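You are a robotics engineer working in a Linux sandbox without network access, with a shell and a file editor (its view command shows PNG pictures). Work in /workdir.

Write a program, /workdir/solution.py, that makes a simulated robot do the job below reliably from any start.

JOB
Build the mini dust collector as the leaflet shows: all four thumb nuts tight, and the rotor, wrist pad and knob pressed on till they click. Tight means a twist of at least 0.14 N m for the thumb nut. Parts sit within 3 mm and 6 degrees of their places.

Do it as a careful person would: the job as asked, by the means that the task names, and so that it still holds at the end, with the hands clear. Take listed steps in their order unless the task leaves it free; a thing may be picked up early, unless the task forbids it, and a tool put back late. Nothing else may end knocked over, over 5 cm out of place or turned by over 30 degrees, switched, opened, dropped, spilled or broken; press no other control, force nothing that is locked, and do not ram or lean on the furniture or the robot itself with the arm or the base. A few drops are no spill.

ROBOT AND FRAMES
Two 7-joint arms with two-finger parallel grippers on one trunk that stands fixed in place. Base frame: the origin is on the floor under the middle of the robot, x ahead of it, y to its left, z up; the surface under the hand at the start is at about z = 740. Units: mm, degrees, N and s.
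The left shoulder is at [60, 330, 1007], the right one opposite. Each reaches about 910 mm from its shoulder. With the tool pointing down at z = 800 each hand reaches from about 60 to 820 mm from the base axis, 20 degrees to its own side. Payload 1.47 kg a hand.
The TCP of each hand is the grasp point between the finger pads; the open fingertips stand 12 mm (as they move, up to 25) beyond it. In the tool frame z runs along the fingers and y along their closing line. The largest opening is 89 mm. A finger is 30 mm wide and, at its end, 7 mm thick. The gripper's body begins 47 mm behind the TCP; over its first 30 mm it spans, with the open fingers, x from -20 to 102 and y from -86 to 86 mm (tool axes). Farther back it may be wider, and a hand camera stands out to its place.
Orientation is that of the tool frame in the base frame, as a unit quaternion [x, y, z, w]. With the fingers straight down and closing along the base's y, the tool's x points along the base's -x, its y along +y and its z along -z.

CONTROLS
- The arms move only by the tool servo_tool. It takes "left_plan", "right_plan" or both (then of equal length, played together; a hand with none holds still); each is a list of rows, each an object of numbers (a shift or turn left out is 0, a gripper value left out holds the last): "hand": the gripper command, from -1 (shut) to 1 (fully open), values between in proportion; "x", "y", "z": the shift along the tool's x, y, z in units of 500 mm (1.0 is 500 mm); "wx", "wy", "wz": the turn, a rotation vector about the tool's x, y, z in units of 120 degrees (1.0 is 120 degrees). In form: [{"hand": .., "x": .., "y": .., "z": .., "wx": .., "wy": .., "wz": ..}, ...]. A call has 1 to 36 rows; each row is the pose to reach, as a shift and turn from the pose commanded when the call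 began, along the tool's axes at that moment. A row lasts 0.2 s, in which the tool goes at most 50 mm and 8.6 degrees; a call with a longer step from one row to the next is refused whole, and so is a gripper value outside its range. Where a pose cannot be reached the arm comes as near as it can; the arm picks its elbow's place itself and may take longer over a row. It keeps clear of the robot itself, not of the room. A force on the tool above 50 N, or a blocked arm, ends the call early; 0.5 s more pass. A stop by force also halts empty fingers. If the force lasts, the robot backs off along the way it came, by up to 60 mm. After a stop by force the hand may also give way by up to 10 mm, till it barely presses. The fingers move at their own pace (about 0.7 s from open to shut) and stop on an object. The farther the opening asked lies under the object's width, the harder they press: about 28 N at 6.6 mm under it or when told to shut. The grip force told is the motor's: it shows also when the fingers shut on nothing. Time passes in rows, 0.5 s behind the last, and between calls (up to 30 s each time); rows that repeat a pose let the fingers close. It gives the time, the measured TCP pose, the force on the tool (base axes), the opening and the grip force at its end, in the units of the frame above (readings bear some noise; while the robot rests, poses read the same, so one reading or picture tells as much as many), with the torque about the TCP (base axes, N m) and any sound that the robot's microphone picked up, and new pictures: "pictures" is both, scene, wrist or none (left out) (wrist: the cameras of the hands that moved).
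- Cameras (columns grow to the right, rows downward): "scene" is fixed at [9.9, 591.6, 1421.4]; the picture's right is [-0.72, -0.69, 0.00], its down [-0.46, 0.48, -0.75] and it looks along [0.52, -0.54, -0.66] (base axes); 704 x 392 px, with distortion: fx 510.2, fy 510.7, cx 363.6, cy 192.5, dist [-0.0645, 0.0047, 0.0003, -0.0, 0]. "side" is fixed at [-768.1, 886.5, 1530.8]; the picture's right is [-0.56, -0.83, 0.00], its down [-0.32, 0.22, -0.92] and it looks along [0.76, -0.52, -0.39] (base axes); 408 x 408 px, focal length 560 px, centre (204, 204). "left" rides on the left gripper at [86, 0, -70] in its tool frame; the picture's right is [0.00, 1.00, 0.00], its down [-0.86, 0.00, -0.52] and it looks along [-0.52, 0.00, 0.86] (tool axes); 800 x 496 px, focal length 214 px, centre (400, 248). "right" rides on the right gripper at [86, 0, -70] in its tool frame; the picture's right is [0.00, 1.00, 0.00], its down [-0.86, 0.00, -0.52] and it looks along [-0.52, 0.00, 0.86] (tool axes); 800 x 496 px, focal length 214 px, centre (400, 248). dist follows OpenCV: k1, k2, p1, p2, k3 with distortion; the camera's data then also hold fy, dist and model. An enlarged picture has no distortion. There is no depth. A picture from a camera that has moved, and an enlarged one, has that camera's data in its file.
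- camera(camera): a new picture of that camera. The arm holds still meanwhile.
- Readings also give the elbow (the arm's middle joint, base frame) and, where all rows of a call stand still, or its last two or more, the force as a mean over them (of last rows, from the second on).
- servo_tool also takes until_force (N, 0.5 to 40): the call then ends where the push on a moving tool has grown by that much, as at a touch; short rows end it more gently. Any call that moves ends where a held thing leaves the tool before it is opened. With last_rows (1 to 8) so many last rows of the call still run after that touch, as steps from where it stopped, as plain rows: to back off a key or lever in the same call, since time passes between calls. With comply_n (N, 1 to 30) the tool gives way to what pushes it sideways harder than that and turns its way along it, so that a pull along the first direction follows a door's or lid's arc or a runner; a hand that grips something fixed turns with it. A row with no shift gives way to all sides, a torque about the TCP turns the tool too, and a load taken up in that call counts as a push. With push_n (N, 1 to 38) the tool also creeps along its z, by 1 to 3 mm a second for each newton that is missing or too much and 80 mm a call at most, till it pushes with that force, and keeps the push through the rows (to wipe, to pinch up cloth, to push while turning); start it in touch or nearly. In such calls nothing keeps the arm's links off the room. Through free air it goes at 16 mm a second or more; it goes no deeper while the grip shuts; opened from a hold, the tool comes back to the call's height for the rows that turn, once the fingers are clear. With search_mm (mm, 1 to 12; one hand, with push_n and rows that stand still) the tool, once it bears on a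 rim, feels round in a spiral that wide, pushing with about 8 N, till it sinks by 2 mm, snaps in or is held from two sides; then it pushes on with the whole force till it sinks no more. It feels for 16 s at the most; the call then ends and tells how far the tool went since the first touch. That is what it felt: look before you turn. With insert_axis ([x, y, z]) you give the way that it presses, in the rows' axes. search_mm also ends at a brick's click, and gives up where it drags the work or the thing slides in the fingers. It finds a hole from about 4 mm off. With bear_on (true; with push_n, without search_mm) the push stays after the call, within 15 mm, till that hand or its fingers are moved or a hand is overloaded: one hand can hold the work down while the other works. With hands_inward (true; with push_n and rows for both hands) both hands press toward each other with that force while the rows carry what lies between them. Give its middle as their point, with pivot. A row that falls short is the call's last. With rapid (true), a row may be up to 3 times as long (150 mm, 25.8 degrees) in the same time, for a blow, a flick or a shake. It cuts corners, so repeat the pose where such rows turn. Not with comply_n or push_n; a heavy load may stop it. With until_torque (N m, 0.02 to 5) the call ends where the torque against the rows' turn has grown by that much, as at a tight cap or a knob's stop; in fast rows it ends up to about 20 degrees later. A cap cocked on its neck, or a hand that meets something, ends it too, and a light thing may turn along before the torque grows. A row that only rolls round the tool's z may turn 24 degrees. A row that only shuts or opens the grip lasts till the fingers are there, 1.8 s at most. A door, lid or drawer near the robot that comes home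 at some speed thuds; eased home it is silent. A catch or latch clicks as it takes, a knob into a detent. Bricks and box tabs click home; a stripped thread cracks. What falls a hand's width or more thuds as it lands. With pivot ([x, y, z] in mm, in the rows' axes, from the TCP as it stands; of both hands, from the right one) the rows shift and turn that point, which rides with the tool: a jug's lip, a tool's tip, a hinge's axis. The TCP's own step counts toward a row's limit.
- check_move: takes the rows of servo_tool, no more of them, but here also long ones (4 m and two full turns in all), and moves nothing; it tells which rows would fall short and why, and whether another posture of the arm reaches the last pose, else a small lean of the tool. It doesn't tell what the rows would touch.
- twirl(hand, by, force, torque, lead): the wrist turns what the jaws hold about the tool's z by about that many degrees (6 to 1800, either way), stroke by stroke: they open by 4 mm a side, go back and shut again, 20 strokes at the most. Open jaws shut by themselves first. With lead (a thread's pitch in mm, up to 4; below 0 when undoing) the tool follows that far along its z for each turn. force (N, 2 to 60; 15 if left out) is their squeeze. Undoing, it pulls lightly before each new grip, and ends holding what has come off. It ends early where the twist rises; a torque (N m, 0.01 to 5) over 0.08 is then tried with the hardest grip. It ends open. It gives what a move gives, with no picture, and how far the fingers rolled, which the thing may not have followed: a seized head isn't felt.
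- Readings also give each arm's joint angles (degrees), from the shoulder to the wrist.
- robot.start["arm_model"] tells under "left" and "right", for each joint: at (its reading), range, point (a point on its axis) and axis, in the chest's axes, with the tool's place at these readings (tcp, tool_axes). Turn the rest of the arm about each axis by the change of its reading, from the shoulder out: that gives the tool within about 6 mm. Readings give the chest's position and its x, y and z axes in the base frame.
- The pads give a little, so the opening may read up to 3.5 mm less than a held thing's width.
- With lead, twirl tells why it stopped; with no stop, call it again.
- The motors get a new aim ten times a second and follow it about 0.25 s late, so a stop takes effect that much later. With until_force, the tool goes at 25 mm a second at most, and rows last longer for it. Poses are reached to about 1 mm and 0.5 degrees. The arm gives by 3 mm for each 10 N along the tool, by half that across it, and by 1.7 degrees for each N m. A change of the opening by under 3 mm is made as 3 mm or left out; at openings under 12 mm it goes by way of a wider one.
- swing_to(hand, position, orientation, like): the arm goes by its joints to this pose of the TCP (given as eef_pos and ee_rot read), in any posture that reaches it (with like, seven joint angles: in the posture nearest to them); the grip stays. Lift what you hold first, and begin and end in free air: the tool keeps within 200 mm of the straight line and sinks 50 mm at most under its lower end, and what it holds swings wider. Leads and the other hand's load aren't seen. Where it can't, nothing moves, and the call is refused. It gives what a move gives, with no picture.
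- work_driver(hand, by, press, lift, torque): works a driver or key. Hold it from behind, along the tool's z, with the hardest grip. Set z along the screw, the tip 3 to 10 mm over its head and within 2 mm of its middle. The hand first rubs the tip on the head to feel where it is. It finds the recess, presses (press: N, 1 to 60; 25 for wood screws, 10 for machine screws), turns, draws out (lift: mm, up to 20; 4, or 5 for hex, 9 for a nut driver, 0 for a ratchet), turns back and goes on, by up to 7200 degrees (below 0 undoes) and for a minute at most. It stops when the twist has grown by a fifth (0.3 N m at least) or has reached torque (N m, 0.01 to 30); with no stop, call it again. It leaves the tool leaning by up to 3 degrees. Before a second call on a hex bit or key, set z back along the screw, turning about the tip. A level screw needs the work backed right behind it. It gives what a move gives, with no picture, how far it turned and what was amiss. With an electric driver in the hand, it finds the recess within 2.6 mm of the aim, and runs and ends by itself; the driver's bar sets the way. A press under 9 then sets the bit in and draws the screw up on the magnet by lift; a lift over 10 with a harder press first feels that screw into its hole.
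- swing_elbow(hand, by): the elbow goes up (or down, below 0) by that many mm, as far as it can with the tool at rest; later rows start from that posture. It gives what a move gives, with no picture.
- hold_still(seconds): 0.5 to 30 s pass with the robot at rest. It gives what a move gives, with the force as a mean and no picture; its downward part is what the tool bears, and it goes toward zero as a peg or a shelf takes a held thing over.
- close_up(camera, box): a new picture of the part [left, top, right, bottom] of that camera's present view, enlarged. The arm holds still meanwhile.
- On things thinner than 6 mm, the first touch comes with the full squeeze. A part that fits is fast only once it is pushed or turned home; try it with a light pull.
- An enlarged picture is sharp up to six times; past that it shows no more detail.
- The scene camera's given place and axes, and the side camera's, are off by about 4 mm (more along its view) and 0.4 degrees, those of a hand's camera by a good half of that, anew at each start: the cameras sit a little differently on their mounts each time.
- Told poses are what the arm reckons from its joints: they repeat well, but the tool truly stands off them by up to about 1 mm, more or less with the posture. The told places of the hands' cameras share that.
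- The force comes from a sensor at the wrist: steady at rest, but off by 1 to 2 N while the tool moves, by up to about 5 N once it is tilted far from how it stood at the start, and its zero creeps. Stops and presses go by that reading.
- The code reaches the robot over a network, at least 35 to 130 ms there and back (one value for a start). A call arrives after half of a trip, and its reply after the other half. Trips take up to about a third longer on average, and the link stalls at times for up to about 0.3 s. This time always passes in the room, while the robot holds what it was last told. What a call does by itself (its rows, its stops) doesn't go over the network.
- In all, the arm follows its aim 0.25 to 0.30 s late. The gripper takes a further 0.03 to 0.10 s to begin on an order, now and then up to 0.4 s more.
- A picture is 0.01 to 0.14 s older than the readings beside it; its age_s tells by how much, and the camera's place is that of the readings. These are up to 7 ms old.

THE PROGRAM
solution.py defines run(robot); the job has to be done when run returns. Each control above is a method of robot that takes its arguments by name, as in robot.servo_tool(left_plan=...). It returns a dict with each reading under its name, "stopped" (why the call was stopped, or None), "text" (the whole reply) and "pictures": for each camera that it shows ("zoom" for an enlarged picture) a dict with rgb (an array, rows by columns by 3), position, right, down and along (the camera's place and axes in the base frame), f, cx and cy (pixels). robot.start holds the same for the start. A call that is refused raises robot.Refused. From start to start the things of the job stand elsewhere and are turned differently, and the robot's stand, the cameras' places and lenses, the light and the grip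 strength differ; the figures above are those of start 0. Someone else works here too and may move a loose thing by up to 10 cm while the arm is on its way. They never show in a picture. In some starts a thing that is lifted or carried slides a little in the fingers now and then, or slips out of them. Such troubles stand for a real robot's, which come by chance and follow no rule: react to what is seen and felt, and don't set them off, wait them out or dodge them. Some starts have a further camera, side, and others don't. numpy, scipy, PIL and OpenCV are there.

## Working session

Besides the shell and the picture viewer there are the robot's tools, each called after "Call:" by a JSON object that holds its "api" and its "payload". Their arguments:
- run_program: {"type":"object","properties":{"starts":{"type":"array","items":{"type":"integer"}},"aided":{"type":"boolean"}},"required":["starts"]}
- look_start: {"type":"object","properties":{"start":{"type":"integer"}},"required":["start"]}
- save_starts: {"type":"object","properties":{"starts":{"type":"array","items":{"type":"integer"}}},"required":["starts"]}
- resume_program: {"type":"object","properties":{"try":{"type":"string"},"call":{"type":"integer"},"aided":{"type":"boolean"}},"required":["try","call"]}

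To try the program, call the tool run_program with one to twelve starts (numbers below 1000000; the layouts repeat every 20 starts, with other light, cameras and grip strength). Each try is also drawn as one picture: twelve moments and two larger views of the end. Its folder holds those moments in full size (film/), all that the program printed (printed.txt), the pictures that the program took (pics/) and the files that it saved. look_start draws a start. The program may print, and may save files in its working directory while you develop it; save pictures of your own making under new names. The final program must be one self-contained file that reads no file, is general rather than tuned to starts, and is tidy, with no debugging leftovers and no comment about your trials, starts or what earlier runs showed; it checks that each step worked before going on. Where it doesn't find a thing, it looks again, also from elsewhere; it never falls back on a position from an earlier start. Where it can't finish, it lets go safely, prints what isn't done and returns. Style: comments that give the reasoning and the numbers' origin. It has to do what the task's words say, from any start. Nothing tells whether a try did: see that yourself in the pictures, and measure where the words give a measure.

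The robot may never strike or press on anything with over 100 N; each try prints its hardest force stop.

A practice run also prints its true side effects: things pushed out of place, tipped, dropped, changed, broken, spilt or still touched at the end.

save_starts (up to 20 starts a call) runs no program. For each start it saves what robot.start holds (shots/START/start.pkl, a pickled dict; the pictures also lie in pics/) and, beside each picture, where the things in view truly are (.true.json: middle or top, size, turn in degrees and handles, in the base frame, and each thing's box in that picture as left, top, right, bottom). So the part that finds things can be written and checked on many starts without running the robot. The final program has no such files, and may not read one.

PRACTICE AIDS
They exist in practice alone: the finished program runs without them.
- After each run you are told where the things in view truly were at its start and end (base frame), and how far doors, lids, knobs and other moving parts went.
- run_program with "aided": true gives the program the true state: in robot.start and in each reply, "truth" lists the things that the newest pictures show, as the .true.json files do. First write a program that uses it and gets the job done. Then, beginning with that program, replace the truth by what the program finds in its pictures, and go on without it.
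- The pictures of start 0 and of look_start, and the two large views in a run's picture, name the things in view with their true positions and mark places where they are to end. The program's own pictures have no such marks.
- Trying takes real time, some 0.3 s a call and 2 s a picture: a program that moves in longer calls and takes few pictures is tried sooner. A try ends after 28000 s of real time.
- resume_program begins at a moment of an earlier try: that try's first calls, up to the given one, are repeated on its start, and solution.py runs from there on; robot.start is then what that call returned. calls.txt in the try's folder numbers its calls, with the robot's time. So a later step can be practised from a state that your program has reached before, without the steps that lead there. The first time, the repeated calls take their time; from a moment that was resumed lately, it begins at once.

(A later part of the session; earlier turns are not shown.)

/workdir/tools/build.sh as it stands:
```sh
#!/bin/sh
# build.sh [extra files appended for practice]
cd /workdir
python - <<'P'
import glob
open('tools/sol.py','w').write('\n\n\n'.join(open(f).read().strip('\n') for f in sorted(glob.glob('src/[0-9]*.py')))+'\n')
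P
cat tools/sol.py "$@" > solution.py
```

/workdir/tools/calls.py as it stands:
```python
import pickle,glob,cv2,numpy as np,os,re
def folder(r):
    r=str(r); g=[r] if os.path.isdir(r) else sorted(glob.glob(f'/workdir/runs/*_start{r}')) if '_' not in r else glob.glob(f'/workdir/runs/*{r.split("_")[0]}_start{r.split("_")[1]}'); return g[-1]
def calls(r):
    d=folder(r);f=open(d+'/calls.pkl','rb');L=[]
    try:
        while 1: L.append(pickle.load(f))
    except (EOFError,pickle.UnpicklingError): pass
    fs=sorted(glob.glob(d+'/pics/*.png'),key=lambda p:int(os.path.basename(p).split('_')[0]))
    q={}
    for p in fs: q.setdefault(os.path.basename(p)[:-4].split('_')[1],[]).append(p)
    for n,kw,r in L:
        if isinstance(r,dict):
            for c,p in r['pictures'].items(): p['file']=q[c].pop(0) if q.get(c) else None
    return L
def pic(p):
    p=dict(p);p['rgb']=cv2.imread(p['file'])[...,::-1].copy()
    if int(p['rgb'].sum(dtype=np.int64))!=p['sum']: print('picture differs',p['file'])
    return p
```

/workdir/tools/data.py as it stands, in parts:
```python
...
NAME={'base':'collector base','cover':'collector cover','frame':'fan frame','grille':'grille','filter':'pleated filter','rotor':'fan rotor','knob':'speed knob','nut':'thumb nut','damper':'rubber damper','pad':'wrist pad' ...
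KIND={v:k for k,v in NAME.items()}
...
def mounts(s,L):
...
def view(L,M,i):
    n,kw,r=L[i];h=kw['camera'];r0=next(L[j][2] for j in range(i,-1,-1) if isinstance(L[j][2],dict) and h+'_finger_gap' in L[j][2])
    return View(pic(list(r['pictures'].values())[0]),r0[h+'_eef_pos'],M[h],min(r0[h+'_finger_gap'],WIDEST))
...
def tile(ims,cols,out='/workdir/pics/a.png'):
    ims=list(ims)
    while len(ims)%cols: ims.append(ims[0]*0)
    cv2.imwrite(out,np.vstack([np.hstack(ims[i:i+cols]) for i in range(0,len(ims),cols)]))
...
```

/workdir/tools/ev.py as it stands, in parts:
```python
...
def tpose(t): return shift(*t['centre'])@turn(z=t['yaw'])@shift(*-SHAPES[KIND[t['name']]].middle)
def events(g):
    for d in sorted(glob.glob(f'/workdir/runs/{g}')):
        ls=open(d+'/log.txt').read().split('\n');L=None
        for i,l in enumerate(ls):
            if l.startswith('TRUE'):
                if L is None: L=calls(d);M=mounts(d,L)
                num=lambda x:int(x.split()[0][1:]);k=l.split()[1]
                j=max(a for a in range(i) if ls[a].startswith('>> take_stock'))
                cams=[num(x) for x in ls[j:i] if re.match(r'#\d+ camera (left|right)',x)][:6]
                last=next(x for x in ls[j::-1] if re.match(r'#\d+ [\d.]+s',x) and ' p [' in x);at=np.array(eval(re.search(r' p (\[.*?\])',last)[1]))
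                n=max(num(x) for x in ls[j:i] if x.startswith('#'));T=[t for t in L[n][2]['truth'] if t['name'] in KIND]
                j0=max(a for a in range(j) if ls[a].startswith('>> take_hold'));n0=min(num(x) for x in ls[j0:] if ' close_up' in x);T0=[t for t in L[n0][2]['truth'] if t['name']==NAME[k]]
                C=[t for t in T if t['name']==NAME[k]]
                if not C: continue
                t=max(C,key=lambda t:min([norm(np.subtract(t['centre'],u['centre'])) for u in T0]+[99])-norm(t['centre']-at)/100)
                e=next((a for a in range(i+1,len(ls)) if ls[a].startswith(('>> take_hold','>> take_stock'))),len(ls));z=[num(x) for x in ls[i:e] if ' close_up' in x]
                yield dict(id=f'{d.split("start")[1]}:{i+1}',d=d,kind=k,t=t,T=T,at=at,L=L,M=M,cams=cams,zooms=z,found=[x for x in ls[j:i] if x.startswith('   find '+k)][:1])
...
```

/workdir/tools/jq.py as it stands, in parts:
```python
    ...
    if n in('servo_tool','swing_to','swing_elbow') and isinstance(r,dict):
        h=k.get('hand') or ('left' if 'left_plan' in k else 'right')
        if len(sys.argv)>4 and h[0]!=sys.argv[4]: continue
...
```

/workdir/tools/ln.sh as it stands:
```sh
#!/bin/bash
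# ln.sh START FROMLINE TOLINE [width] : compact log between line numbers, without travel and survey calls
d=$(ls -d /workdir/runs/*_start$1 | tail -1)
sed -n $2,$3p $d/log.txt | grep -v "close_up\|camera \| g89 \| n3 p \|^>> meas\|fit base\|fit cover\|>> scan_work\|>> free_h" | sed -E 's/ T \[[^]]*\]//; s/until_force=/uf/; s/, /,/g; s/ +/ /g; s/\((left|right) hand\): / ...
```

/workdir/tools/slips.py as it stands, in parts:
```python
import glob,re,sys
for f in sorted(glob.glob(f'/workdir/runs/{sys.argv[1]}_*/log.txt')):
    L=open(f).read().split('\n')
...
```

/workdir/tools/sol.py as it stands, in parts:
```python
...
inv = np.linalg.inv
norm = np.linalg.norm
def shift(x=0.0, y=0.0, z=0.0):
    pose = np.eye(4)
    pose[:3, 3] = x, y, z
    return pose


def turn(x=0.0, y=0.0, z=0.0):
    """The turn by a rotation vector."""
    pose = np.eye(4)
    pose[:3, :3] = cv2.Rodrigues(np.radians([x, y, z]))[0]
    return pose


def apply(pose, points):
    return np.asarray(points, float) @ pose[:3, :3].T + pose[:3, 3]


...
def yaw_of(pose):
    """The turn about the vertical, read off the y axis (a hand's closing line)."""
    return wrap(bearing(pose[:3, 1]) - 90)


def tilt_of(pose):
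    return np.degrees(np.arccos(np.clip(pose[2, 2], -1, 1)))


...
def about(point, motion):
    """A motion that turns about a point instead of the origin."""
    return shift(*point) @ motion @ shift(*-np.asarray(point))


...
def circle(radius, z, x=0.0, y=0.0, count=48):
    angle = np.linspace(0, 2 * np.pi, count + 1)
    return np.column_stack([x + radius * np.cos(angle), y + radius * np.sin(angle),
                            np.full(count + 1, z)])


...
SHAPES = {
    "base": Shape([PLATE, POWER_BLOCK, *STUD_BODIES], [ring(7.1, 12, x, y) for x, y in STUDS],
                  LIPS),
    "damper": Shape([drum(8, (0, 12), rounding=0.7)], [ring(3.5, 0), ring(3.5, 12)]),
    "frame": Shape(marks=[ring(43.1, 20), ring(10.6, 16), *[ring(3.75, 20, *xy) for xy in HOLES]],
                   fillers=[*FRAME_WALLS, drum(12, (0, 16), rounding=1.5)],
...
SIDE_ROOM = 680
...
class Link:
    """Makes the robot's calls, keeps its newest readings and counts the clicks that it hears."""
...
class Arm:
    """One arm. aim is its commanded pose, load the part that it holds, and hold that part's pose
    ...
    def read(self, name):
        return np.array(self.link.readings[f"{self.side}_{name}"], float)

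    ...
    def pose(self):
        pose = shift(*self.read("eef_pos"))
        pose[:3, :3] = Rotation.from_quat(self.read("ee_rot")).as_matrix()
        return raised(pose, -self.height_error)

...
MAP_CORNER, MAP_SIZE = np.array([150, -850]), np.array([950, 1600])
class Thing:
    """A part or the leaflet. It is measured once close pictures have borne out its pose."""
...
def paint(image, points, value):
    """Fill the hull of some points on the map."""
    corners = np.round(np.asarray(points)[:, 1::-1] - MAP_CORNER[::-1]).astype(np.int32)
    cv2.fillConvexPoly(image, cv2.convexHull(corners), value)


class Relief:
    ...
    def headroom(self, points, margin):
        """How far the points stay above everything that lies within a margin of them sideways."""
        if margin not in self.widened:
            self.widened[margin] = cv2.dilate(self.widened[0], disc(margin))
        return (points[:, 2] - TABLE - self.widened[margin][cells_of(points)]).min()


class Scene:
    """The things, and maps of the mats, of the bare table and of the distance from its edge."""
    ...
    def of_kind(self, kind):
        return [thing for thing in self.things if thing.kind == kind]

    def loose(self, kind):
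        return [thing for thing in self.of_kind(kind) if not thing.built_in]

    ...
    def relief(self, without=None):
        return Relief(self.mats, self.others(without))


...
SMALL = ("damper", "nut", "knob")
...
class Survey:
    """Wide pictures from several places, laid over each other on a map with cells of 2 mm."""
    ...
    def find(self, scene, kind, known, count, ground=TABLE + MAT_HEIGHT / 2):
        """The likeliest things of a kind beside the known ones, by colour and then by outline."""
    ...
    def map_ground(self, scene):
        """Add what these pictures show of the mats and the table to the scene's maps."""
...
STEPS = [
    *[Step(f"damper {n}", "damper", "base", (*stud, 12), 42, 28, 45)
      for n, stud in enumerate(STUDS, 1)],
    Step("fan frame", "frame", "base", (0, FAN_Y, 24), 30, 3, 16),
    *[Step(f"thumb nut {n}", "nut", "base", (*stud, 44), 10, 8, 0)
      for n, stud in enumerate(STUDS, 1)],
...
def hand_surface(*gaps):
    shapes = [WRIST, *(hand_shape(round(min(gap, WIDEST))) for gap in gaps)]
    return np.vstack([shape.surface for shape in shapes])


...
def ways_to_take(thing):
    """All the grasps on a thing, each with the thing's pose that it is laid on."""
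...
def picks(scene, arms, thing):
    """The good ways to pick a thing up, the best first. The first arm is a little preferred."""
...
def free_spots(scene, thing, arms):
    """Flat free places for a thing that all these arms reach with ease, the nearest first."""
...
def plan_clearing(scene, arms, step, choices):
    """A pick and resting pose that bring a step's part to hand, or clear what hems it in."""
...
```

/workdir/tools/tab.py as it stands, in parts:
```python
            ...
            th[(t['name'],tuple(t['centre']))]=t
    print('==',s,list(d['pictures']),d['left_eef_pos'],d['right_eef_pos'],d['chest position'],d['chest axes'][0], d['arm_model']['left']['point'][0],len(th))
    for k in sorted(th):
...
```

View /workdir/pics/a.png

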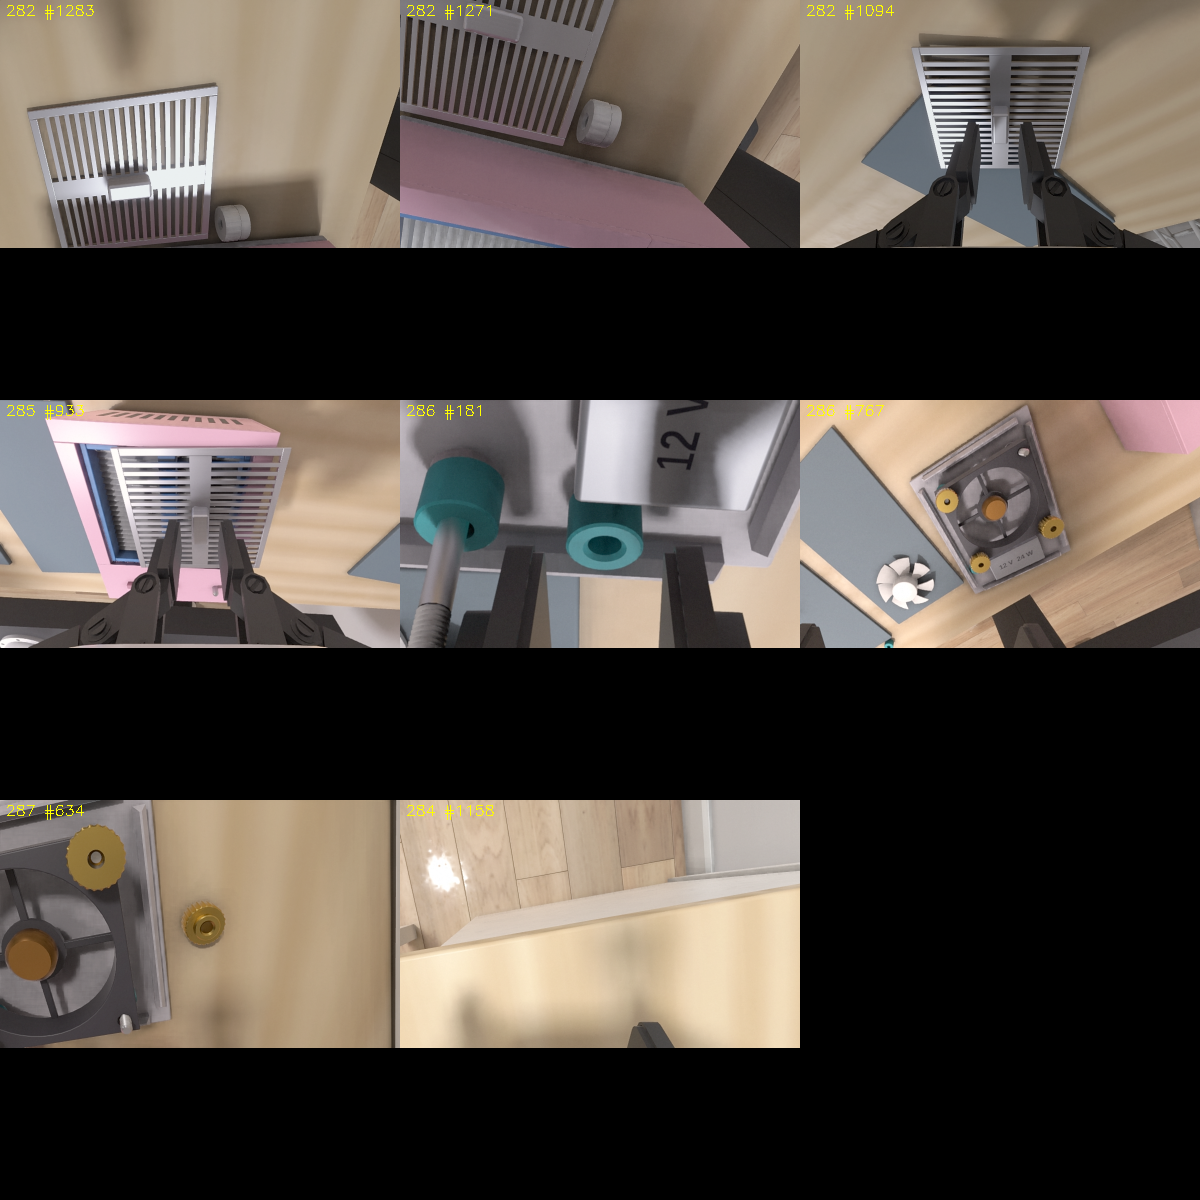

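```bash
cd /workdir && sh tools/ln.sh 282 1700 1800 150 | grep -v '^#'; echo; sh tools/ln.sh 285 1420 1487 150 | grep -v '^#'
```

```text
 find pad [715. 186. 754.]
 find grille [ 556. -119. 824.]
 find knob [678. 186. 754.]
TRUE grille [571.0,-251.0,748.0] y-93.0 t0 [740.0,756.0]
>> fit grille cpu222
>> scan grille cpu222
 locate grille [ 553.67 -122.1 800.98] y85.9 t12.7 moved 15.1 s0.77 R[-7.7 11.7 85.7]
!! TROUBLE fit there is no way to pick it up
grille: there is no way to pick it up
>> take_stock cpu252
 find pad [715. 185. 754.]
 find grille [ 555. -119. 822.]
 find knob [678. 186. 754.]
>> fit grille cpu261
>> scan grille cpu261
 locate grille [ 556.2 -119.98 802.13] y85.7 t0.0 moved 12.3 s0.76 R[ 0. -0. 85.7]
>> inspect right grille grille cpu291
 fit grille [ 554.14 -118.45 813.84] y85.5 t1.9 d [-0.94 0.45 -0.49] [-1.7 -0.8 -0.2] s0.49 n475 R[-1.9 0.6 85.5]
!! TROUBLE inspect it is not seen in its place
grille: it is not seen in its place
>> take_stock cpu292
 find pad [715. 185. 754.]
 find grille [ 570. -250. 748.]
 find knob [678. 186. 754.]
>> fit grille cpu301
>> scan grille cpu301
 locate grille [ 569.9 -250.65 738.41] y87.0 t0.0 moved 1.9 s0.88 R[ 0. -0. 87.]
>> take_hold grille right cost0.9 p0 o0 open42 [ 569.9 -250.65 767.77] y87.0 t180.0 cpu303
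 fit grille [ 570.63 -250.24 738.71] y87.0 t0.1 d [-0.27 0.41 0.3 ] [-0.1 0. 0. ] s0.79 n309 R[-0.1 0.1 87. ]
>> set_in right grille cpu303

grille: the right arm was stopped: stopped in row 8 the held thing left the tool; the commanded pose is now the measured one
>> take_stock cpu179
 find pad [615. 284. 754.]
 find grille [557. -34. 821.]
 find knob [578. 284. 754.]
>> fit grille cpu188
>> scan grille cpu188
 locate grille [556.12 -29.9 797.41] y92.5 t23.7 moved 16.7 s0.77 R[ 20.1 -17.2 90.8]
!! TROUBLE fit there is no way to pick it up
grille: there is no way to pick it up
>> take_stock cpu221
 find pad [616. 286. 754.]
 find grille [557. -34. 824.]
 find knob [578. 286. 754.]
>> fit grille cpu231
>> scan grille cpu231
 locate grille [553.69 -35.14 802.26] y91.3 t0.0 moved 14.4 s0.76 R[ 0. -0. 91.3]
!! TROUBLE fit there is no way to pick it up
SKIP grille
```

```bash
cd /workdir && sh tools/ln.sh 287 964 1323 150 | grep -E 'locate|take_hold|put_down|!!| g0 '; echo; sh tools/ln.sh 286 1100 1200 150 | grep -E 'locate|find|take_hold|put_down|!!|TRUE'; sh tools/ln.sh 286 292 420 150 | grep -E 'locate|take_hold|put_down|!!|uf3| g0| g13'
```

```text
 locate nut [ 607.68 -102.88 754.72] y-172.1 t179.0 moved 14.8 s0.88 R[-178.8 -12.3 1.1]
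>> take_hold nut right cost10.7 p0 o0 open36 [ 607.58 -102.78 768.28] y-180.0 t180.0 cpu92
#642 r n5 g0 p [607.5,-102.1,769.0] y179.8 t0.4 q18 F [0.3,0.9,-0.1] gap 22.1 28.3
>> put_down right cpu92
 locate nut [ 629.26 -109.78 754.74] y-168.2 t179.8 moved 13.7 s0.90 R[178.9 18.6 0.2]
>> take_hold nut right cost8.9 p-180 o0 open36 [ 629.22 -109.75 766.3 ] y-40.5 t179.8 cpu94
#656 r n5 g0 p [629.5,-109.8,767.4] y-40.2 t0.5 q-111 F [0.0,0.7,0.6] gap 22.1 27.9
>> put_down right cpu94
 locate nut [ 630.21 -110.53 754.77] y7.0 t179.7 moved 1.8 s0.91 R[-11. 179.4 -0.2]
>> take_hold nut right cost8.9 p-180 o0 open36 [ 630.15 -110.51 766.33] y164.0 t179.7 cpu97
#671 r n5 g0 p [630.1,-109.9,768.3] y164.1 t0.6 q29 F [0.2,0.8,0.2] gap 22.1 27.7
>> put_down right cpu97
 locate nut [ 629.76 -110.4 754.59] y-156.1 t179.7 moved 0.6 s0.91 R[175.9 37.2 -0.2]
>> take_hold nut right cost8.9 p180 o0 open36 [ 629.77 -110.34 766.15] y-106.5 t179.7 cpu100
#684 r n5 g0 p [629.5,-110.5,767.8] y-106.5 t0.3 q-53 F [0.0,0.7,0.1] gap 22.1 28.0
>> put_down right cpu100
 locate nut [ 630.52 -110.37 754.99] y18.7 t179.6 moved 0.5 s0.89 R[-29.2 177.4 0.5]
>> take_hold nut right cost8.9 p-180 o0 open36 [ 630.49 -110.43 766.55] y-115.7 t179.6 cpu104
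#698 r n5 g0 p [630.8,-110.1,767.4] y-115.3 t0.3 q-46 F [0.5,0.9,0.4] gap 21.6 27.9
>> put_down right cpu104
!! TROUBLE fit no grip on it was found that lets it go in
 locate nut [ 629.58 -110.7 755.31] y177.2 t179.7 moved 15.4 s0.93 R[179.9 -4.5 -0.5]
>> take_hold nut right cost11.4 p0 o0 open34 [ 629.54 -110.7 768.9 ] y120.0 t180.0 cpu116
#729 r n5 g0 p [630.1,-110.4,770.7] y119.9 t0.5 q92 F [0.4,1.1,0.2] gap 21.6 27.9
>> put_down right cpu116
 locate nut [ 629.44 -111.2 754.84] y-99.7 t179.6 moved 15.5 s0.88 R[137.3 115.8 0.3]
>> take_hold nut right cost11.4 p0 o0 open34 [ 629.5 -111.23 768.43] y120.0 t180.0 cpu119
#744 r n5 g0 p [629.4,-110.5,769.6] y119.6 t0.3 q93 F [0.5,1.0,-0.1] gap 22.1 27.6
>> put_down right cpu119
 locate nut [ 630.18 -110.25 754.95] y-94.1 t179.7 moved 15.1 s0.92 R[131.5 122.5 0. ]
>> take_hold nut right cost11.4 p0 o0 open34 [ 630.21 -110.28 768.54] y120.0 t180.0 cpu123
#764 r n5 g0 p [630.8,-110.1,769.8] y119.9 t0.2 q84 F [0.1,1.4,0.0] gap 21.6 27.9
>> put_down right cpu123
 locate nut [ 629.3 -110.17 755.12] y-83.6 t179.8 moved 14.8 s0.88 R[120. 134.1 0.3]
>> take_hold nut right cost11.4 p0 o0 open34 [ 629.33 -110.15 768.71] y120.0 t180.0 cpu126
#778 r n5 g0 p [629.3,-110.0,770.1] y120.0 t0.4 q86 F [-0.6,1.0,0.0] gap 21.6 27.6
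>> put_down right cpu126
 locate nut [ 629.66 -110.41 754.71] y-91.1 t179.8 moved 15.0 s0.89 R[128.4 126. 0.3]
>> take_hold nut right cost11.4 p0 o0 open34 [ 629.69 -110.39 768.3 ] y120.0 t180.0 cpu130
#792 r n5 g0 p [629.5,-110.3,769.6] y119.7 t0.1 q87 F [-0.1,1.1,0.0] gap 22.1 27.8
>> put_down right cpu130
!! TROUBLE put_down the right arm was stopped: stopped in row 5 the held thing left the tool; the commanded pose is now the measured one
 locate nut [ 632.56 -109.09 755.25] y171.3 t179.5 moved 15.5 s0.84 R[179.2 -13.6 -0.6]
>> take_hold nut right cost12.1 p0 o0 open34 [ 632.5 -109.13 768.84] y150.0 t180.0 cpu143
#822 r n5 g0 p [632.4,-109.1,769.6] y150.0 t0.6 q63 F [0.1,1.1,0.2] gap 22.1 28.6
>> put_down right cpu143
 locate nut [ 629.51 -110.51 754.88] y-132.2 t180.0 moved 14.9 s0.91 R[-164.5 -72.9 0. ]
>> take_hold nut right cost12.1 p0 o0 open34 [ 629.51 -110.51 768.47] y165.0 t180.0 cpu146
#838 r n5 g0 p [629.4,-110.6,769.9] y165.1 t0.3 q50 F [-0.3,1.8,0.1] gap 22.1 28.3
>> put_down right cpu147
 locate nut [ 630.13 -110.59 754.7 ] y-143.3 t179.7 moved 14.6 s0.90 R[170.6 56.6 0.1]
>> take_hold nut right cost12.1 p0 o0 open34 [ 630.14 -110.62 768.28] y150.0 t180.0 cpu150
#854 r n5 g0 p [630.1,-110.4,769.7] y149.9 t0.1 q64 F [0.1,2.4,1.9] gap 22.1 28.0
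>> put_down right cpu150
 locate nut [ 630.01 -109.72 755.01] y-127.4 t179.8 moved 15.6 s0.91 R[161.3 79.6 0.3]
>> take_hold nut right cost12.1 p0 o0 open34 [ 630.04 -109.72 768.6 ] y165.0 t180.0 cpu154
#871 r n5 g0 p [629.9,-109.3,769.2] y165.1 t0.3 q52 F [-0.7,0.6,0.2] gap 22.1 27.8
>> put_down right cpu154
 locate nut [ 630.38 -110.31 755.03] y-147.0 t179.9 moved 14.3 s0.89 R[172.6 51.1 0.1]
>> take_hold nut right cost12.1 p0 o0 open34 [ 630.39 -110.31 768.62] y150.0 t180.0 cpu158
#884 r n5 g0 p [630.4,-110.1,769.7] y150.0 t0.7 q66 F [-0.3,1.1,0.5] gap 21.6 27.8
>> put_down right cpu158
!! TROUBLE fit no grip on it was found that lets it go in

!! TROUBLE fit there is no way to pick it up
 find cover [ 624. -322. 784.]
 find filter [ 501. -566. 755.]
 find pad [717. 184. 751.]
 find grille [ 714. -494. 756.]
 find rotor [555. 33. 759.]
 find nut [640. 206. 754.]
 find damper [514. -58. 746.] [476. 142. 746.]
 find knob [678. 182. 754.]
 locate nut [640. 209.29 745.8 ] y2.5 t0.0 moved 3.3 s0.84 R[ 0. -0. 2.5]
 locate knob [676.95 185.3 745.62] y-6.8 t0.0 moved 3.5 s0.99 R[ 0. 0. -6.8]
!! TROUBLE fit there is no way to pick it up
 locate damper [475.94 146.46 740. ] y-4.0 t0.0 moved 2.5 s0.99 R[ 0. -0. -4.]
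 locate damper [491.58 -59.63 752.74] y-7.7 t0.0 moved 2.9 s0.87 R[ 0. -0. -7.7]
>> take_hold damper right cost4.2 p-15 o5 open23 [491.59 -60.13 779.92] y91.8 t165.0 cpu36
#182 r n8 uf3 p [491.5,-60.4,780.7] y91.7 t15.2 q113 F [0.0,-0.1,1.8] gap 22.3 0.1 STOP row 8 touch
!! TROUBLE take_hold the fingers touched something beside the damper
 locate damper [506.58 -55.58 752.49] y-4.5 t0.0 moved 12.5 s0.89 R[ 0. -0. -4.5]
 locate damper [476.21 146.44 739.7 ] y-9.7 t0.0 moved 4.5 s0.98 R[ 0. -0. -9.7]
>> take_hold damper left cost5.6 p0 o9 open28 [498.07 -52.64 784.58] y160.9 t180.0 cpu49
#215 l n5 uf3 p [500.8,-54.0,786.9] y160.9 t0.0 q38 F [0.6,0.1,0.5] gap 28.4 0.1 STOP row 5 touch
#216 l n5 g13 p [500.6,-54.2,787.0] y160.9 t0.1 q38 F [0.6,-0.5,-0.1] gap 13.3 0.0
!! TROUBLE take_hold the fingers did not close on the damper
 locate damper [476.17 146.42 740.14] y-6.2 t0.0 moved 1.6 s0.98 R[-0. -0. -6.2]
 locate damper [506.7 -55.84 752.67] y-9.3 t0.0 moved 2.6 s0.86 R[ 0. -0. -9.3]
>> take_hold damper right cost5.6 p0 o9 open28 [502.6 -47.82 784.76] y117.1 t180.0 cpu59
#245 r n5 uf3 p [502.5,-46.9,787.1] y116.9 t0.3 q110 F [0.1,0.8,0.5] gap 27.5 0.3 STOP row 4 touch
!! TROUBLE take_hold the fingers touched something beside the damper
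```

```bash
cd /workdir
cat tools/t6.py; cat tools/data.py; ls runs/023_start28[4-7]/*.pkl; sh tools/ln.sh 286 300 316 150
```

```text
"""planner stress test: a small part dropped anywhere near its way, in any stance"""
from data import *
from fake import Fake
rng=np.random.default_rng(int(sys.argv[1]));N=int(sys.argv[2]);kinds=sys.argv[3:] or['damper','nut','knob','pad']
d=lambda p:f"{p.arm.side[0]}{p.cost:.1f}"+(f"p{p.grasp.pitch:.0f}o{p.grasp.offset}d{p.grasp.overlap}w{p.grasp.width:.0f}" if p.grasp.pitch or p.grasp.offset else '')+f'({tilt_of(p.thing.pose):.0f})'
for n in range(N):
    s=int(rng.choice(STARTS));kind=kinds[n%len(kinds)]
    sc=saved_scene(s);sc.things=[Thing(*t) for t in pickle.load(open(f'/workdir/pics/fine{s}.pkl','rb'))];L=Link(Fake(s%20));arms=[Arm(L,h) for h in('left','right')];t0=time.time()
    b=sc.of_kind('base')[0];b.built_in=True;b.pose=shift(*plan_pull(sc,arms))@b.pose
    st0=[x for x in STEPS if x.kind==kind][-1]
    for st in STEPS[:STEPS.index(st0)]: th=sc.loose(st.kind)[0];th.pose=sc.of_kind(st.host)[0].pose@st.seat;th.built_in=True
    st=st0;th=sc.loose(kind)[0];a=th.middle;g=apply(sc.of_kind(st.host)[0].pose@st.seat,(0,0,0));R=sc.relief(th);tilt=rng.choice([0,90,90,180])
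    while 1:
        c=a+(g-a)*rng.random()+rng.normal(0,35,3);P=shift(c[0],c[1],0)@turn(z=rng.random()*360)@turn(x=tilt)@shift(*-th.shape.middle)
        P=raised(P,-R.headroom(apply(P,th.shape.surface),0));lo=apply(P,th.shape.surface)[:,2].min()
        if all(R.headroom(np.array([[c[0]+u,c[1]+v,lo]]),0)<.6 for u in(-3,3) for v in(-3,3)): break
    th.pose=raised(P,rng.normal(0,.4));r=f'{s} {kind} t{tilt} at {c[:2].round()} h{lo-740:.0f} w{apply(inv(b.pose),c)[:2].round()}: '
    for i in range(5):
        ch=[c for c in[picks(sc,arms,th)] if c];pl=[p for p in(plan_fitting(sc,st,c,st.pitch) for c in ch) if p and not sc.lies_on_work(th)]
        if pl: r+=d(pl[0][0]);break
        try: p,rest=plan_clearing(sc,arms,st,ch)
        except Trouble as e: r+='!!'+str(e);break
        t=p.thing;r+=(t.kind if t is not th else '')+d(p)+' > ';P=rest@inv(p.grasp.tool);c=apply(P,t.shape.middle);fl=740+6*sc.mats[tuple(np.int32(c[:2]-MAP_CORNER))].item()
        t.pose=raised(P,fl-apply(P,t.shape.surface)[:,2].min()) if tilt_of(P)>60 and not 100<tilt_of(P)<110 else (lambda Q:raised(Q,fl-apply(Q,t.shape.surface)[:,2].min()))(about(c,turn(*15*unit(np.cross(P[:3,2],[0,0,1]))))@P) if tilt_of(P)>60 else shift(*c[:2],fl)@turn(z=yaw_of(P))
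    else: r+='!!loop';pickle.dump((s,kind,[(t.kind,t.pose,t.built_in) for t in sc.things]),open('/tmp/loop.pkl','wb'))
    print(r,f'{time.time()-t0:.0f}s',flush=True)
import sys,pickle,time,os,re,glob
sys.path.insert(0,'/workdir/tools')
from sol import *
from calls import calls,pic,folder
from lay import truth
np.set_printoptions(precision=2,suppress=True,linewidth=200)
NAME={'base':'collector base','cover':'collector cover','frame':'fan frame','grille':'grille','filter':'pleated filter','rotor':'fan rotor','knob':'speed knob','nut':'thumb nut','damper':'rubber damper','pad':'wrist pad'}
KIND={v:k for k,v in NAME.items()}
STARTS=[121,122,123,124,126,127,128,129,131,132,133,134,137,139]
def mounts(s,L):
    f=folder(s)+'/mounts.pkl'; f='/workdir/pics/mounts_'+os.path.basename(folder(s))+'.pkl'
    if not os.path.exists(f):
        M={};V={'left':[],'right':[]};r0=L[0][2]
        for n,kw,r in L:
            if isinstance(r,dict) and 'left_finger_gap' in r: r0=r
            if n=='close_up' and kw['box']==[260,262,540,436]: V[kw['camera']].append(FingerView(pic(r['pictures']['zoom']),min(WIDEST,r0[kw['camera']+'_finger_gap'])))
        for h in V: M[h]=mount_from_fingers(V[h][-3:])[0]
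        pickle.dump(M,open(f,'wb'))
    return pickle.load(open(f,'rb'))
def view(L,M,i):
    n,kw,r=L[i];h=kw['camera'];r0=next(L[j][2] for j in range(i,-1,-1) if isinstance(L[j][2],dict) and h+'_finger_gap' in L[j][2])
    return View(pic(list(r['pictures'].values())[0]),r0[h+'_eef_pos'],M[h],min(r0[h+'_finger_gap'],WIDEST))
def load(s,scans=False):
    L=calls(s);M=mounts(s,L);S=[view(L,M,i) for i,c in enumerate(L) if c[0]=='camera'][:6]
    T=[dict(t,kind=KIND[t['name']]) for t in L[0][2].get('truth') or truth(int(str(s).split('_')[-1])%20) if t['name'] in KIND]
    if not scans: return S,T
    C={};ls=open(folder(s)+'/log.txt').read().split('\n')
    for a,b in zip(ls,ls[1:]):
        if a.startswith('SCAN'): w=a.split();C.setdefault(tuple(round(float(x)) for x in w[2:5]),[]).append(int(b.split()[0][1:]))
    for t in T: t['views']=(lambda I:lambda:[view(L,M,i) for i in I])(C[tuple(round(x) for x in t['centre'])])
    return S,T
def overlay(v,things,g=.8,k=1):
    im=(255*(v.rgb[...,::-1]/255.)**g).astype(np.uint8);im=cv2.resize(im,None,fx=k,fy=k,interpolation=cv2.INTER_CUBIC)
    for shape,pose in things:
      p,n=v.edges(shape,pose);uv=v.project(p)
      if len(p):
        for a,e in zip(uv,v.nearest_edges(uv,n,3)): cv2.circle(im,tuple(int(x) for x in np.round(((a+.5)*k-.5)*8)),7,(0,255,0) if abs(e)<1.5 else (0,0,255),-1,cv2.LINE_AA,3)
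    return im
def crop(v,things,c,r,size=250):
    uv=v.project(np.array(c,float));h=r*v.scale(c);k=size/2/h;im=overlay(v,things,k=k)
    return cv2.getRectSubPix(im,(size,size),tuple(float(x) for x in (uv+.5)*k-.5))
def tile(ims,cols,out='/workdir/pics/a.png'):
    ims=list(ims)
    while len(ims)%cols: ims.append(ims[0]*0)
    cv2.imwrite(out,np.vstack([np.hstack(ims[i:i+cols]) for i in range(0,len(ims),cols)]))
def saved_scene(s):
    th,m,b=pickle.load(open(f'/workdir/pics/scene{s}.pkl','rb'));sc=Scene();sc.things=[Thing(*t) for t in th];sc.mats,sc.bare=(np.unpackbits(x).reshape(MAP_SIZE) for x in(m,b));t=sc.bare*0;paint(t,MAP_CORNER+np.argwhere(sc.bare),1);sc.inland=cv2.distanceTransform(t,cv2.DIST_L2,5);return sc
runs/023_start284/calls.pkl
runs/023_start284/scene1007.pkl
runs/023_start284/scene889.pkl
runs/023_start285/calls.pkl
runs/023_start285/scene853.pkl
runs/023_start285/scene924.pkl
runs/023_start286/calls.pkl
runs/023_start286/scene1122.pkl
runs/023_start286/scene359.pkl
runs/023_start286/scene947.pkl
runs/023_start287/calls.pkl
runs/023_start287/scene1091.pkl
runs/023_start287/scene192.pkl
 locate damper [475.94 146.46 740. ] y-4.0 t0.0 moved 2.5 s0.99 R[ 0. -0. -4.]
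>> scan damper cpu34
#174 l n14 p [330.4,530.9,1000.1] y-23.4 t0.1 q120 F [0.1,-0.2,-0.2] gap 88.7 0.1
 locate damper [491.58 -59.63 752.74] y-7.7 t0.0 moved 2.9 s0.87 R[ 0. -0. -7.7]
>> take_hold damper right cost4.2 p-15 o5 open23 [491.59 -60.13 779.92] y91.8 t165.0 cpu36
#179 r n6 g23 p [491.9,-60.0,853.8] y91.6 t14.8 q112 F [0.3,0.0,0.8] gap 22.9 0.1
#180 r n12 uf4 p [490.9,-60.0,794.1] y91.7 t15.3 q113 F [0.4,0.0,0.6] gap 22.9 0.1
 fit damper [490.94 -59.65 752.65] y-7.6 t0.0 d [ 0.37 -0.03 -0.09] [0. 0. 0.1] s0.67 n91 R[ 0. 0. -7.6]
#182 r n8 uf3 p [491.5,-60.4,780.7] y91.7 t15.2 q113 F [0.0,-0.1,1.8] gap 22.3 0.1 STOP row 8 touch
!! TROUBLE take_hold the fingers touched something beside the damper
damper 3: the fingers touched something beside the damper
```

```bash
cd /workdir && export PYTHONPATH=$PYTHONPATH:tools; cat > tools/at.py <<'E'
"""scene_at(start, line): scene and arms of an aided run at a log line, from its surveys and the truth"""
from data import *
from ev import tpose
class R0:
    def __init__(s,r): s.start=r
def scene_at(s,line):
    L=calls(s);M=mounts(s,L);ls=open(folder(s)+'/log.txt').read().split('\n')[:line];num=lambda x:int(x.split()[0][1:])
    cams=[num(x) for x in ls if re.match(r'#\d+ camera (left|right)',x)];n=max(num(x) for x in ls if x.startswith('#'))
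    sc=Scene();S0=Survey([view(L,M,i) for i in cams[:6]]);S=Survey([view(L,M,i) for i in cams[-6:]]);S0.map_ground(sc);S.map_ground(sc)
    sc.things=S0.find(sc,'leaflet',[],1)
    T=next(L[j][2]['truth'] for j in range(n,-1,-1) if isinstance(L[j][2],dict) and sum(t['name'] in KIND for t in L[j][2].get('truth') or [])>=16)
    for t in T:
        if t['name'] in KIND:
            th=Thing(KIND[t['name']],tpose(t));th.pose=th.pose@about(th.shape.middle,turn(x=t['tilt']));th.measured=True;sc.things.append(th)
    b=sc.of_kind('base')[0];b.built_in=True
    for st in STEPS:
        for th in sc.loose(st.kind):
            if sc.of_kind(st.host)[0].built_in and norm((sc.of_kind(st.host)[0].pose@st.seat)[:3,3]+th.shape.middle*[0,0,1]-th.middle)<4: th.built_in=True;th.pose=shift(*th.middle)@turn(z=yaw_of(th.pose))@shift(*-th.shape.middle)
    link=Link(R0(L[0][2]));link.readings=next(L[j][2] for j in range(n,-1,-1) if isinstance(L[j][2],dict) and 'left_eef_pos' in L[j][2])
    arms=[Arm(link,h) for h in('left','right')]
    for a in arms: a.side_room=((MAP_CORNER[1]+np.flatnonzero(sc.inland.any(0)))*a.sign+10).max(initial=SIDE_ROOM)
    zooms=[num(x) for x in ls if ' close_up ' in x]
    return sc,arms,S,lambda k=2:[view(L,M,i) for i in zooms[-k:][:2]]
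def draw(sc,pts=(),out='/workdir/pics/a.png'):
    h=sc.relief().widened[0];im=np.dstack([np.minimum(255,h.astype(int)*6),np.minimum(255,h.astype(int)*2)+0,60*(sc.inland>0)+40*sc.bare]).astype(np.uint8)
    for P,c in pts:
        for p in P: cv2.circle(im,(int(p[1]-MAP_CORNER[1]),int(p[0]-MAP_CORNER[0])),3,c,-1)
    im=im[::-1,::-1][150:-120,250:-150];cv2.imwrite(out,im);return im
E
sh tools/build.sh; python - <<'E'
from at import *
d=lambda p:f"{p.arm.side[0]}{p.cost:.1f}p{p.grasp.pitch:.0f}o{p.grasp.offset}d{p.grasp.overlap}"
sc,arms,S,z=scene_at(287,975);th=sc.loose('nut')[0];print(th.middle,tilt_of(th.pose))
good=[];bad=[]
for sp in free_spots(sc,th,[arms[1]])[:200:3]:
    th.pose=shift(*sp+[0,0,15.5])@turn(x=179.7)
    P=[p for p in picks(sc,arms,th) if abs(p.grasp.pitch) in(120,135,150)]
    (good if P else bad).append(sp)
print(len(good),len(bad))
for z0 in(756,755.3,754.7):
    th.pose=shift(630,-110,z0)@turn(x=179.7);P=picks(sc,arms,th);print(z0,len(P),sorted({d(p) for p in P})[:6],{p.grasp.pitch for p in P})
a=draw(sc,[(good,(0,255,0)),(bad,(0,0,255))])
sc,arms,S,z=scene_at(286,1160);th=sc.loose('nut')[0];print(th.middle)
b=draw(sc,[(free_spots(sc,th,arms[:1]),(0,255,255)),(free_spots(sc,th,arms[1:]),(255,255,0)),(free_spots(sc,th,arms),(0,255,0))]);print(len(free_spots(sc,th,arms)))
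cv2.imwrite('pics/a.png',cv2.resize(np.vstack([a,b]),None,fx=.7,fy=.7,interpolation=cv2.INTER_AREA))
E
```

```text
[ 608. -102.  748.] 180.0
56 1
756 534 ['l10.0p-165o-9d3', 'l10.1p-150o-11d3', 'l10.1p-165o-9d3', 'l10.1p150o11d3', 'l10.1p165o9d3', 'l10.2p-150o-11d3'] {np.int64(0), np.int64(165), np.int64(-150), np.int64(-180), np.int64(180), np.int64(150), np.int64(-165)}
755.3 535 ['l10.0p-165o-9d3', 'l10.1p-150o-11d3', 'l10.1p-165o-9d3', 'l10.1p150o11d3', 'l10.1p165o9d3', 'l10.2p-150o-11d3'] {np.int64(0), np.int64(165), np.int64(-150), np.int64(-180), np.int64(180), np.int64(150), np.int64(-165)}
754.7 535 ['l10.0p-165o-9d3', 'l10.1p-150o-11d3', 'l10.1p-165o-9d3', 'l10.1p150o11d3', 'l10.1p165o9d3', 'l10.2p-150o-11d3'] {np.int64(0), np.int64(165), np.int64(-150), np.int64(-180), np.int64(180), np.int64(150), np.int64(-165)}
[640. 209. 754.]
0
```

View /workdir/pics/a.png

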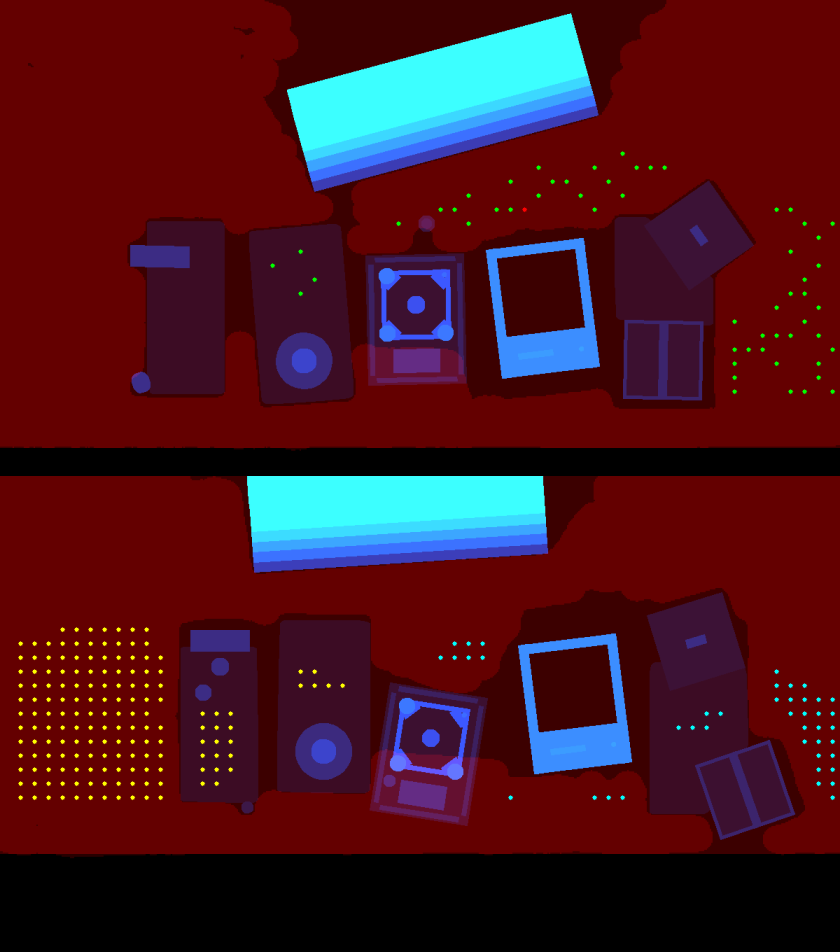

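```bash
cd /workdir && export PYTHONPATH=$PYTHONPATH:tools; cat > /tmp/q.py <<'E'
from at import *
d=lambda p:f"{p.arm.side[0]}{p.cost:.1f}p{p.grasp.pitch:.0f}o{p.grasp.offset}d{p.grasp.overlap}"
sc,arms,S,z=scene_at(287,975);th=sc.loose('nut')[0];st=STEPS[8]
for sp in [(630,-110,740),(630,-30,740),(570,70,746),(690,-350,740),(450,-650,740),(450,450,740)]:
  for dz in (16,15):
    th.pose=shift(*np.add(sp,[0,0,dz]))@turn(x=179.7);t0=time.time()
    P=picks(sc,arms,th);p,rest=plan_clearing(sc,arms,st,[P])
    print(sp,dz,sorted({abs(int(p.grasp.pitch)) for p in P}),d(p),rest[:2,3].round(),'tilt',round(tilt_of(rest@inv(p.grasp.tool))),round(time.time()-t0))
th.pose=shift(450,450,756)@turn(x=179.7);R=sc.relief(th)
for g,pose in ways_to_take(th):
    if abs(g.pitch) in(120,135) and g.exact and abs(yaw_of(g.tool))<1:
        tool=pose@g.tool;h=R.headroom(apply(tool,hand_surface(g.width,g.width+7)),1)
        if h>-1.5: print(g.pitch,g.offset,g.overlap,round(g.cost,1),round(h,2))
E
python /tmp/q.py
```

```text
(630, -110, 740) 16 [0, 150, 165, 180] r11.0p0o0d3 [ 650. -170.] tilt 0 3
(630, -110, 740) 15 [0, 150, 165, 180] r11.0p0o0d3 [ 650. -170.] tilt 0 3
(630, -30, 740) 16 [120, 150, 165, 180] r11.9p-120o-11d0 [638. -63.] tilt 105 3
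(630, -30, 740) 15 [120, 150, 165, 180] r11.9p-120o-11d0 [638. -63.] tilt 105 3
(570, 70, 746) 16 [120, 150, 165, 180] l11.4p-120o-11d0 [578.  83.] tilt 105 3
(570, 70, 746) 15 [120, 150, 165, 180] l11.4p-120o-11d0 [578.  83.] tilt 105 3
(690, -350, 740) 16 [0, 120, 150, 165, 180] r11.0p0o0d3 [ 690. -350.] tilt 0 2
(690, -350, 740) 15 [0, 120, 150, 165, 180] r11.0p0o0d3 [ 690. -350.] tilt 0 2
(450, -650, 740) 16 [0, 120, 150, 165, 180] r11.0p0o0d3 [ 450. -650.] tilt 0 2
(450, -650, 740) 15 [0, 120, 150, 165, 180] r11.0p0o0d3 [ 450. -650.] tilt 0 2
(450, 450, 740) 16 [150, 165, 180] l8.9p-180o0d3 [450. 450.] tilt 180 2
(450, 450, 740) 15 [150, 165, 180] l8.9p-180o0d3 [450. 450.] tilt 180 2
-120 -11 6 7.1 -1.17
-120 -9 3 7.8 -1.38
-120 -11 3 8.1 0.34
-135 -9 3 8.4 -0.92
-135 -11 3 8.7 0.49
-120 -9 0 9.3 0.13
-120 -11 0 9.6 1.86
```

```bash
cd /workdir && export PYTHONPATH=$PYTHONPATH:tools; cat runs/01[4-9]_*/log.txt runs/023_*/log.txt | grep '^!! TROUBLE' | sed -E 's/row [0-9]+//; s/(left|right)//g; s/; the comm.*//' | cut -c12-90 | sort | uniq -c | sort -rn | head -32; cat > tools/tracks.py <<'E'
"""tracks.py GLOB: loaded tracks of small parts, drawn over the table"""
from data import *
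ims=[]
for d in sorted(glob.glob(f'/workdir/runs/{sys.argv[1]}')):
    L=calls(d);ls=open(d+'/log.txt').read().split('\n');M=mounts(d,L);sc=Scene()
    Survey([view(L,M,i) for i,c in enumerate(L) if c[0]=='camera' and c[1]['camera']!='scene'][:6]).map_ground(sc)
    im=np.dstack([60*(sc.inland>0)+50*sc.mats]*3).astype(np.uint8);on=False;k=None
    T=next((c[2]['truth'] for c in L[::-1] if isinstance(c[2],dict) and any(t['name']==NAME['base'] for t in c[2].get('truth') or [])),[])
    for t in T:
        if t['name']==NAME['base']: paint(im,apply(shift(*t['centre'])@turn(z=t['yaw']),SHAPES['base'].corners),(90,60,130))
    for l in ls:
        if l.startswith('>> take_hold'): k=l.split()[2]
        if l.startswith('>>'): on=l.startswith('>> set_in') and k in SMALL
        elif on and re.match(r'#\d+ [\d.]+s . n',l):
            i=int(l.split()[0][1:]);h='left' if 'left_plan' in L[i][1] else 'right';r=next(L[j][2] for j in range(i-1,-1,-1) if isinstance(L[j][2],dict) and h+'_eef_pos' in L[j][2])
            R=Rotation.from_quat(r[h+'_ee_rot'])
            for row in L[i][1][h+'_plan']:
                p=r[h+'_eef_pos']+R.apply([500*row[a] for a in 'xyz']);c=int(np.clip((p[2]-790)*4,0,255))
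                cv2.circle(im,(int(p[1]-MAP_CORNER[1]),int(p[0]-MAP_CORNER[0])),3,{'knob':(255,255-c,255),'nut':(0,255-c//2,255),'damper':(200-c//2,200,0)}[k],-1)
    im=np.ascontiguousarray(im[::-1,::-1][320:800,330:1030]);cv2.putText(im,d[-3:],(5,30),0,1,(0,255,255),2);ims.append(cv2.resize(im,None,fx=.55,fy=.55,interpolation=cv2.INTER_AREA))
tile(ims,4)
E
python tools/tracks.py '023_*'
```

```text
    146 set_in dropped for practice
     56 scan_work the  arm was stopped: it fell short
     35 set_in the  arm was stopped: stopped in  ( hand): the held thing  the tool
     21 fit there is no way to pick it up
     14 take_hold the fingers did not close on the damper
      9 scan the  arm was stopped: it fell short
      8 scan no cover is where one was seen
      7 take_hold the nut is no longer where it was
      7 put_down the  arm was stopped: it fell short
      6 tighten it did not get tight
      5 take_stock the  arm was stopped: it fell short
      5 take_hold the damper is no longer where it was
      4 take_hold the knob is no longer where it was
      4 put_down the  arm was stopped: stopped in  ( hand): the held thing  the tool
      3 take_hold the fingers touched something beside the damper
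      3 scan no rotor is where one was seen
      3 fit it is not down in its place
      2 take_hold the fingers touched something beside the grille
      2 take_hold the fingers did not close on the grille
      2 take_hold the cover is no longer where it was
      2 take_hold the  arm was stopped: it fell short
      2 set_in it did not go into its place
      2 scan the knob is out of reach
      2 scan no damper is where one was seen
      2 fit no grip on it was found that lets it go in
      1 take_stock the  arm was stopped: stopped in  ( hand): the arm was blocked (fore
      1 take_hold the frame is no longer where it was
      1 take_hold the fingers touched something beside the nut
      1 take_hold the fingers touched something beside the knob
      1 take_hold the fingers touched something beside the cover
      1 take_hold the fingers did not close on the nut
      1 scan the  arm was stopped: stopped in  ( hand): the force on the tool passed it
```

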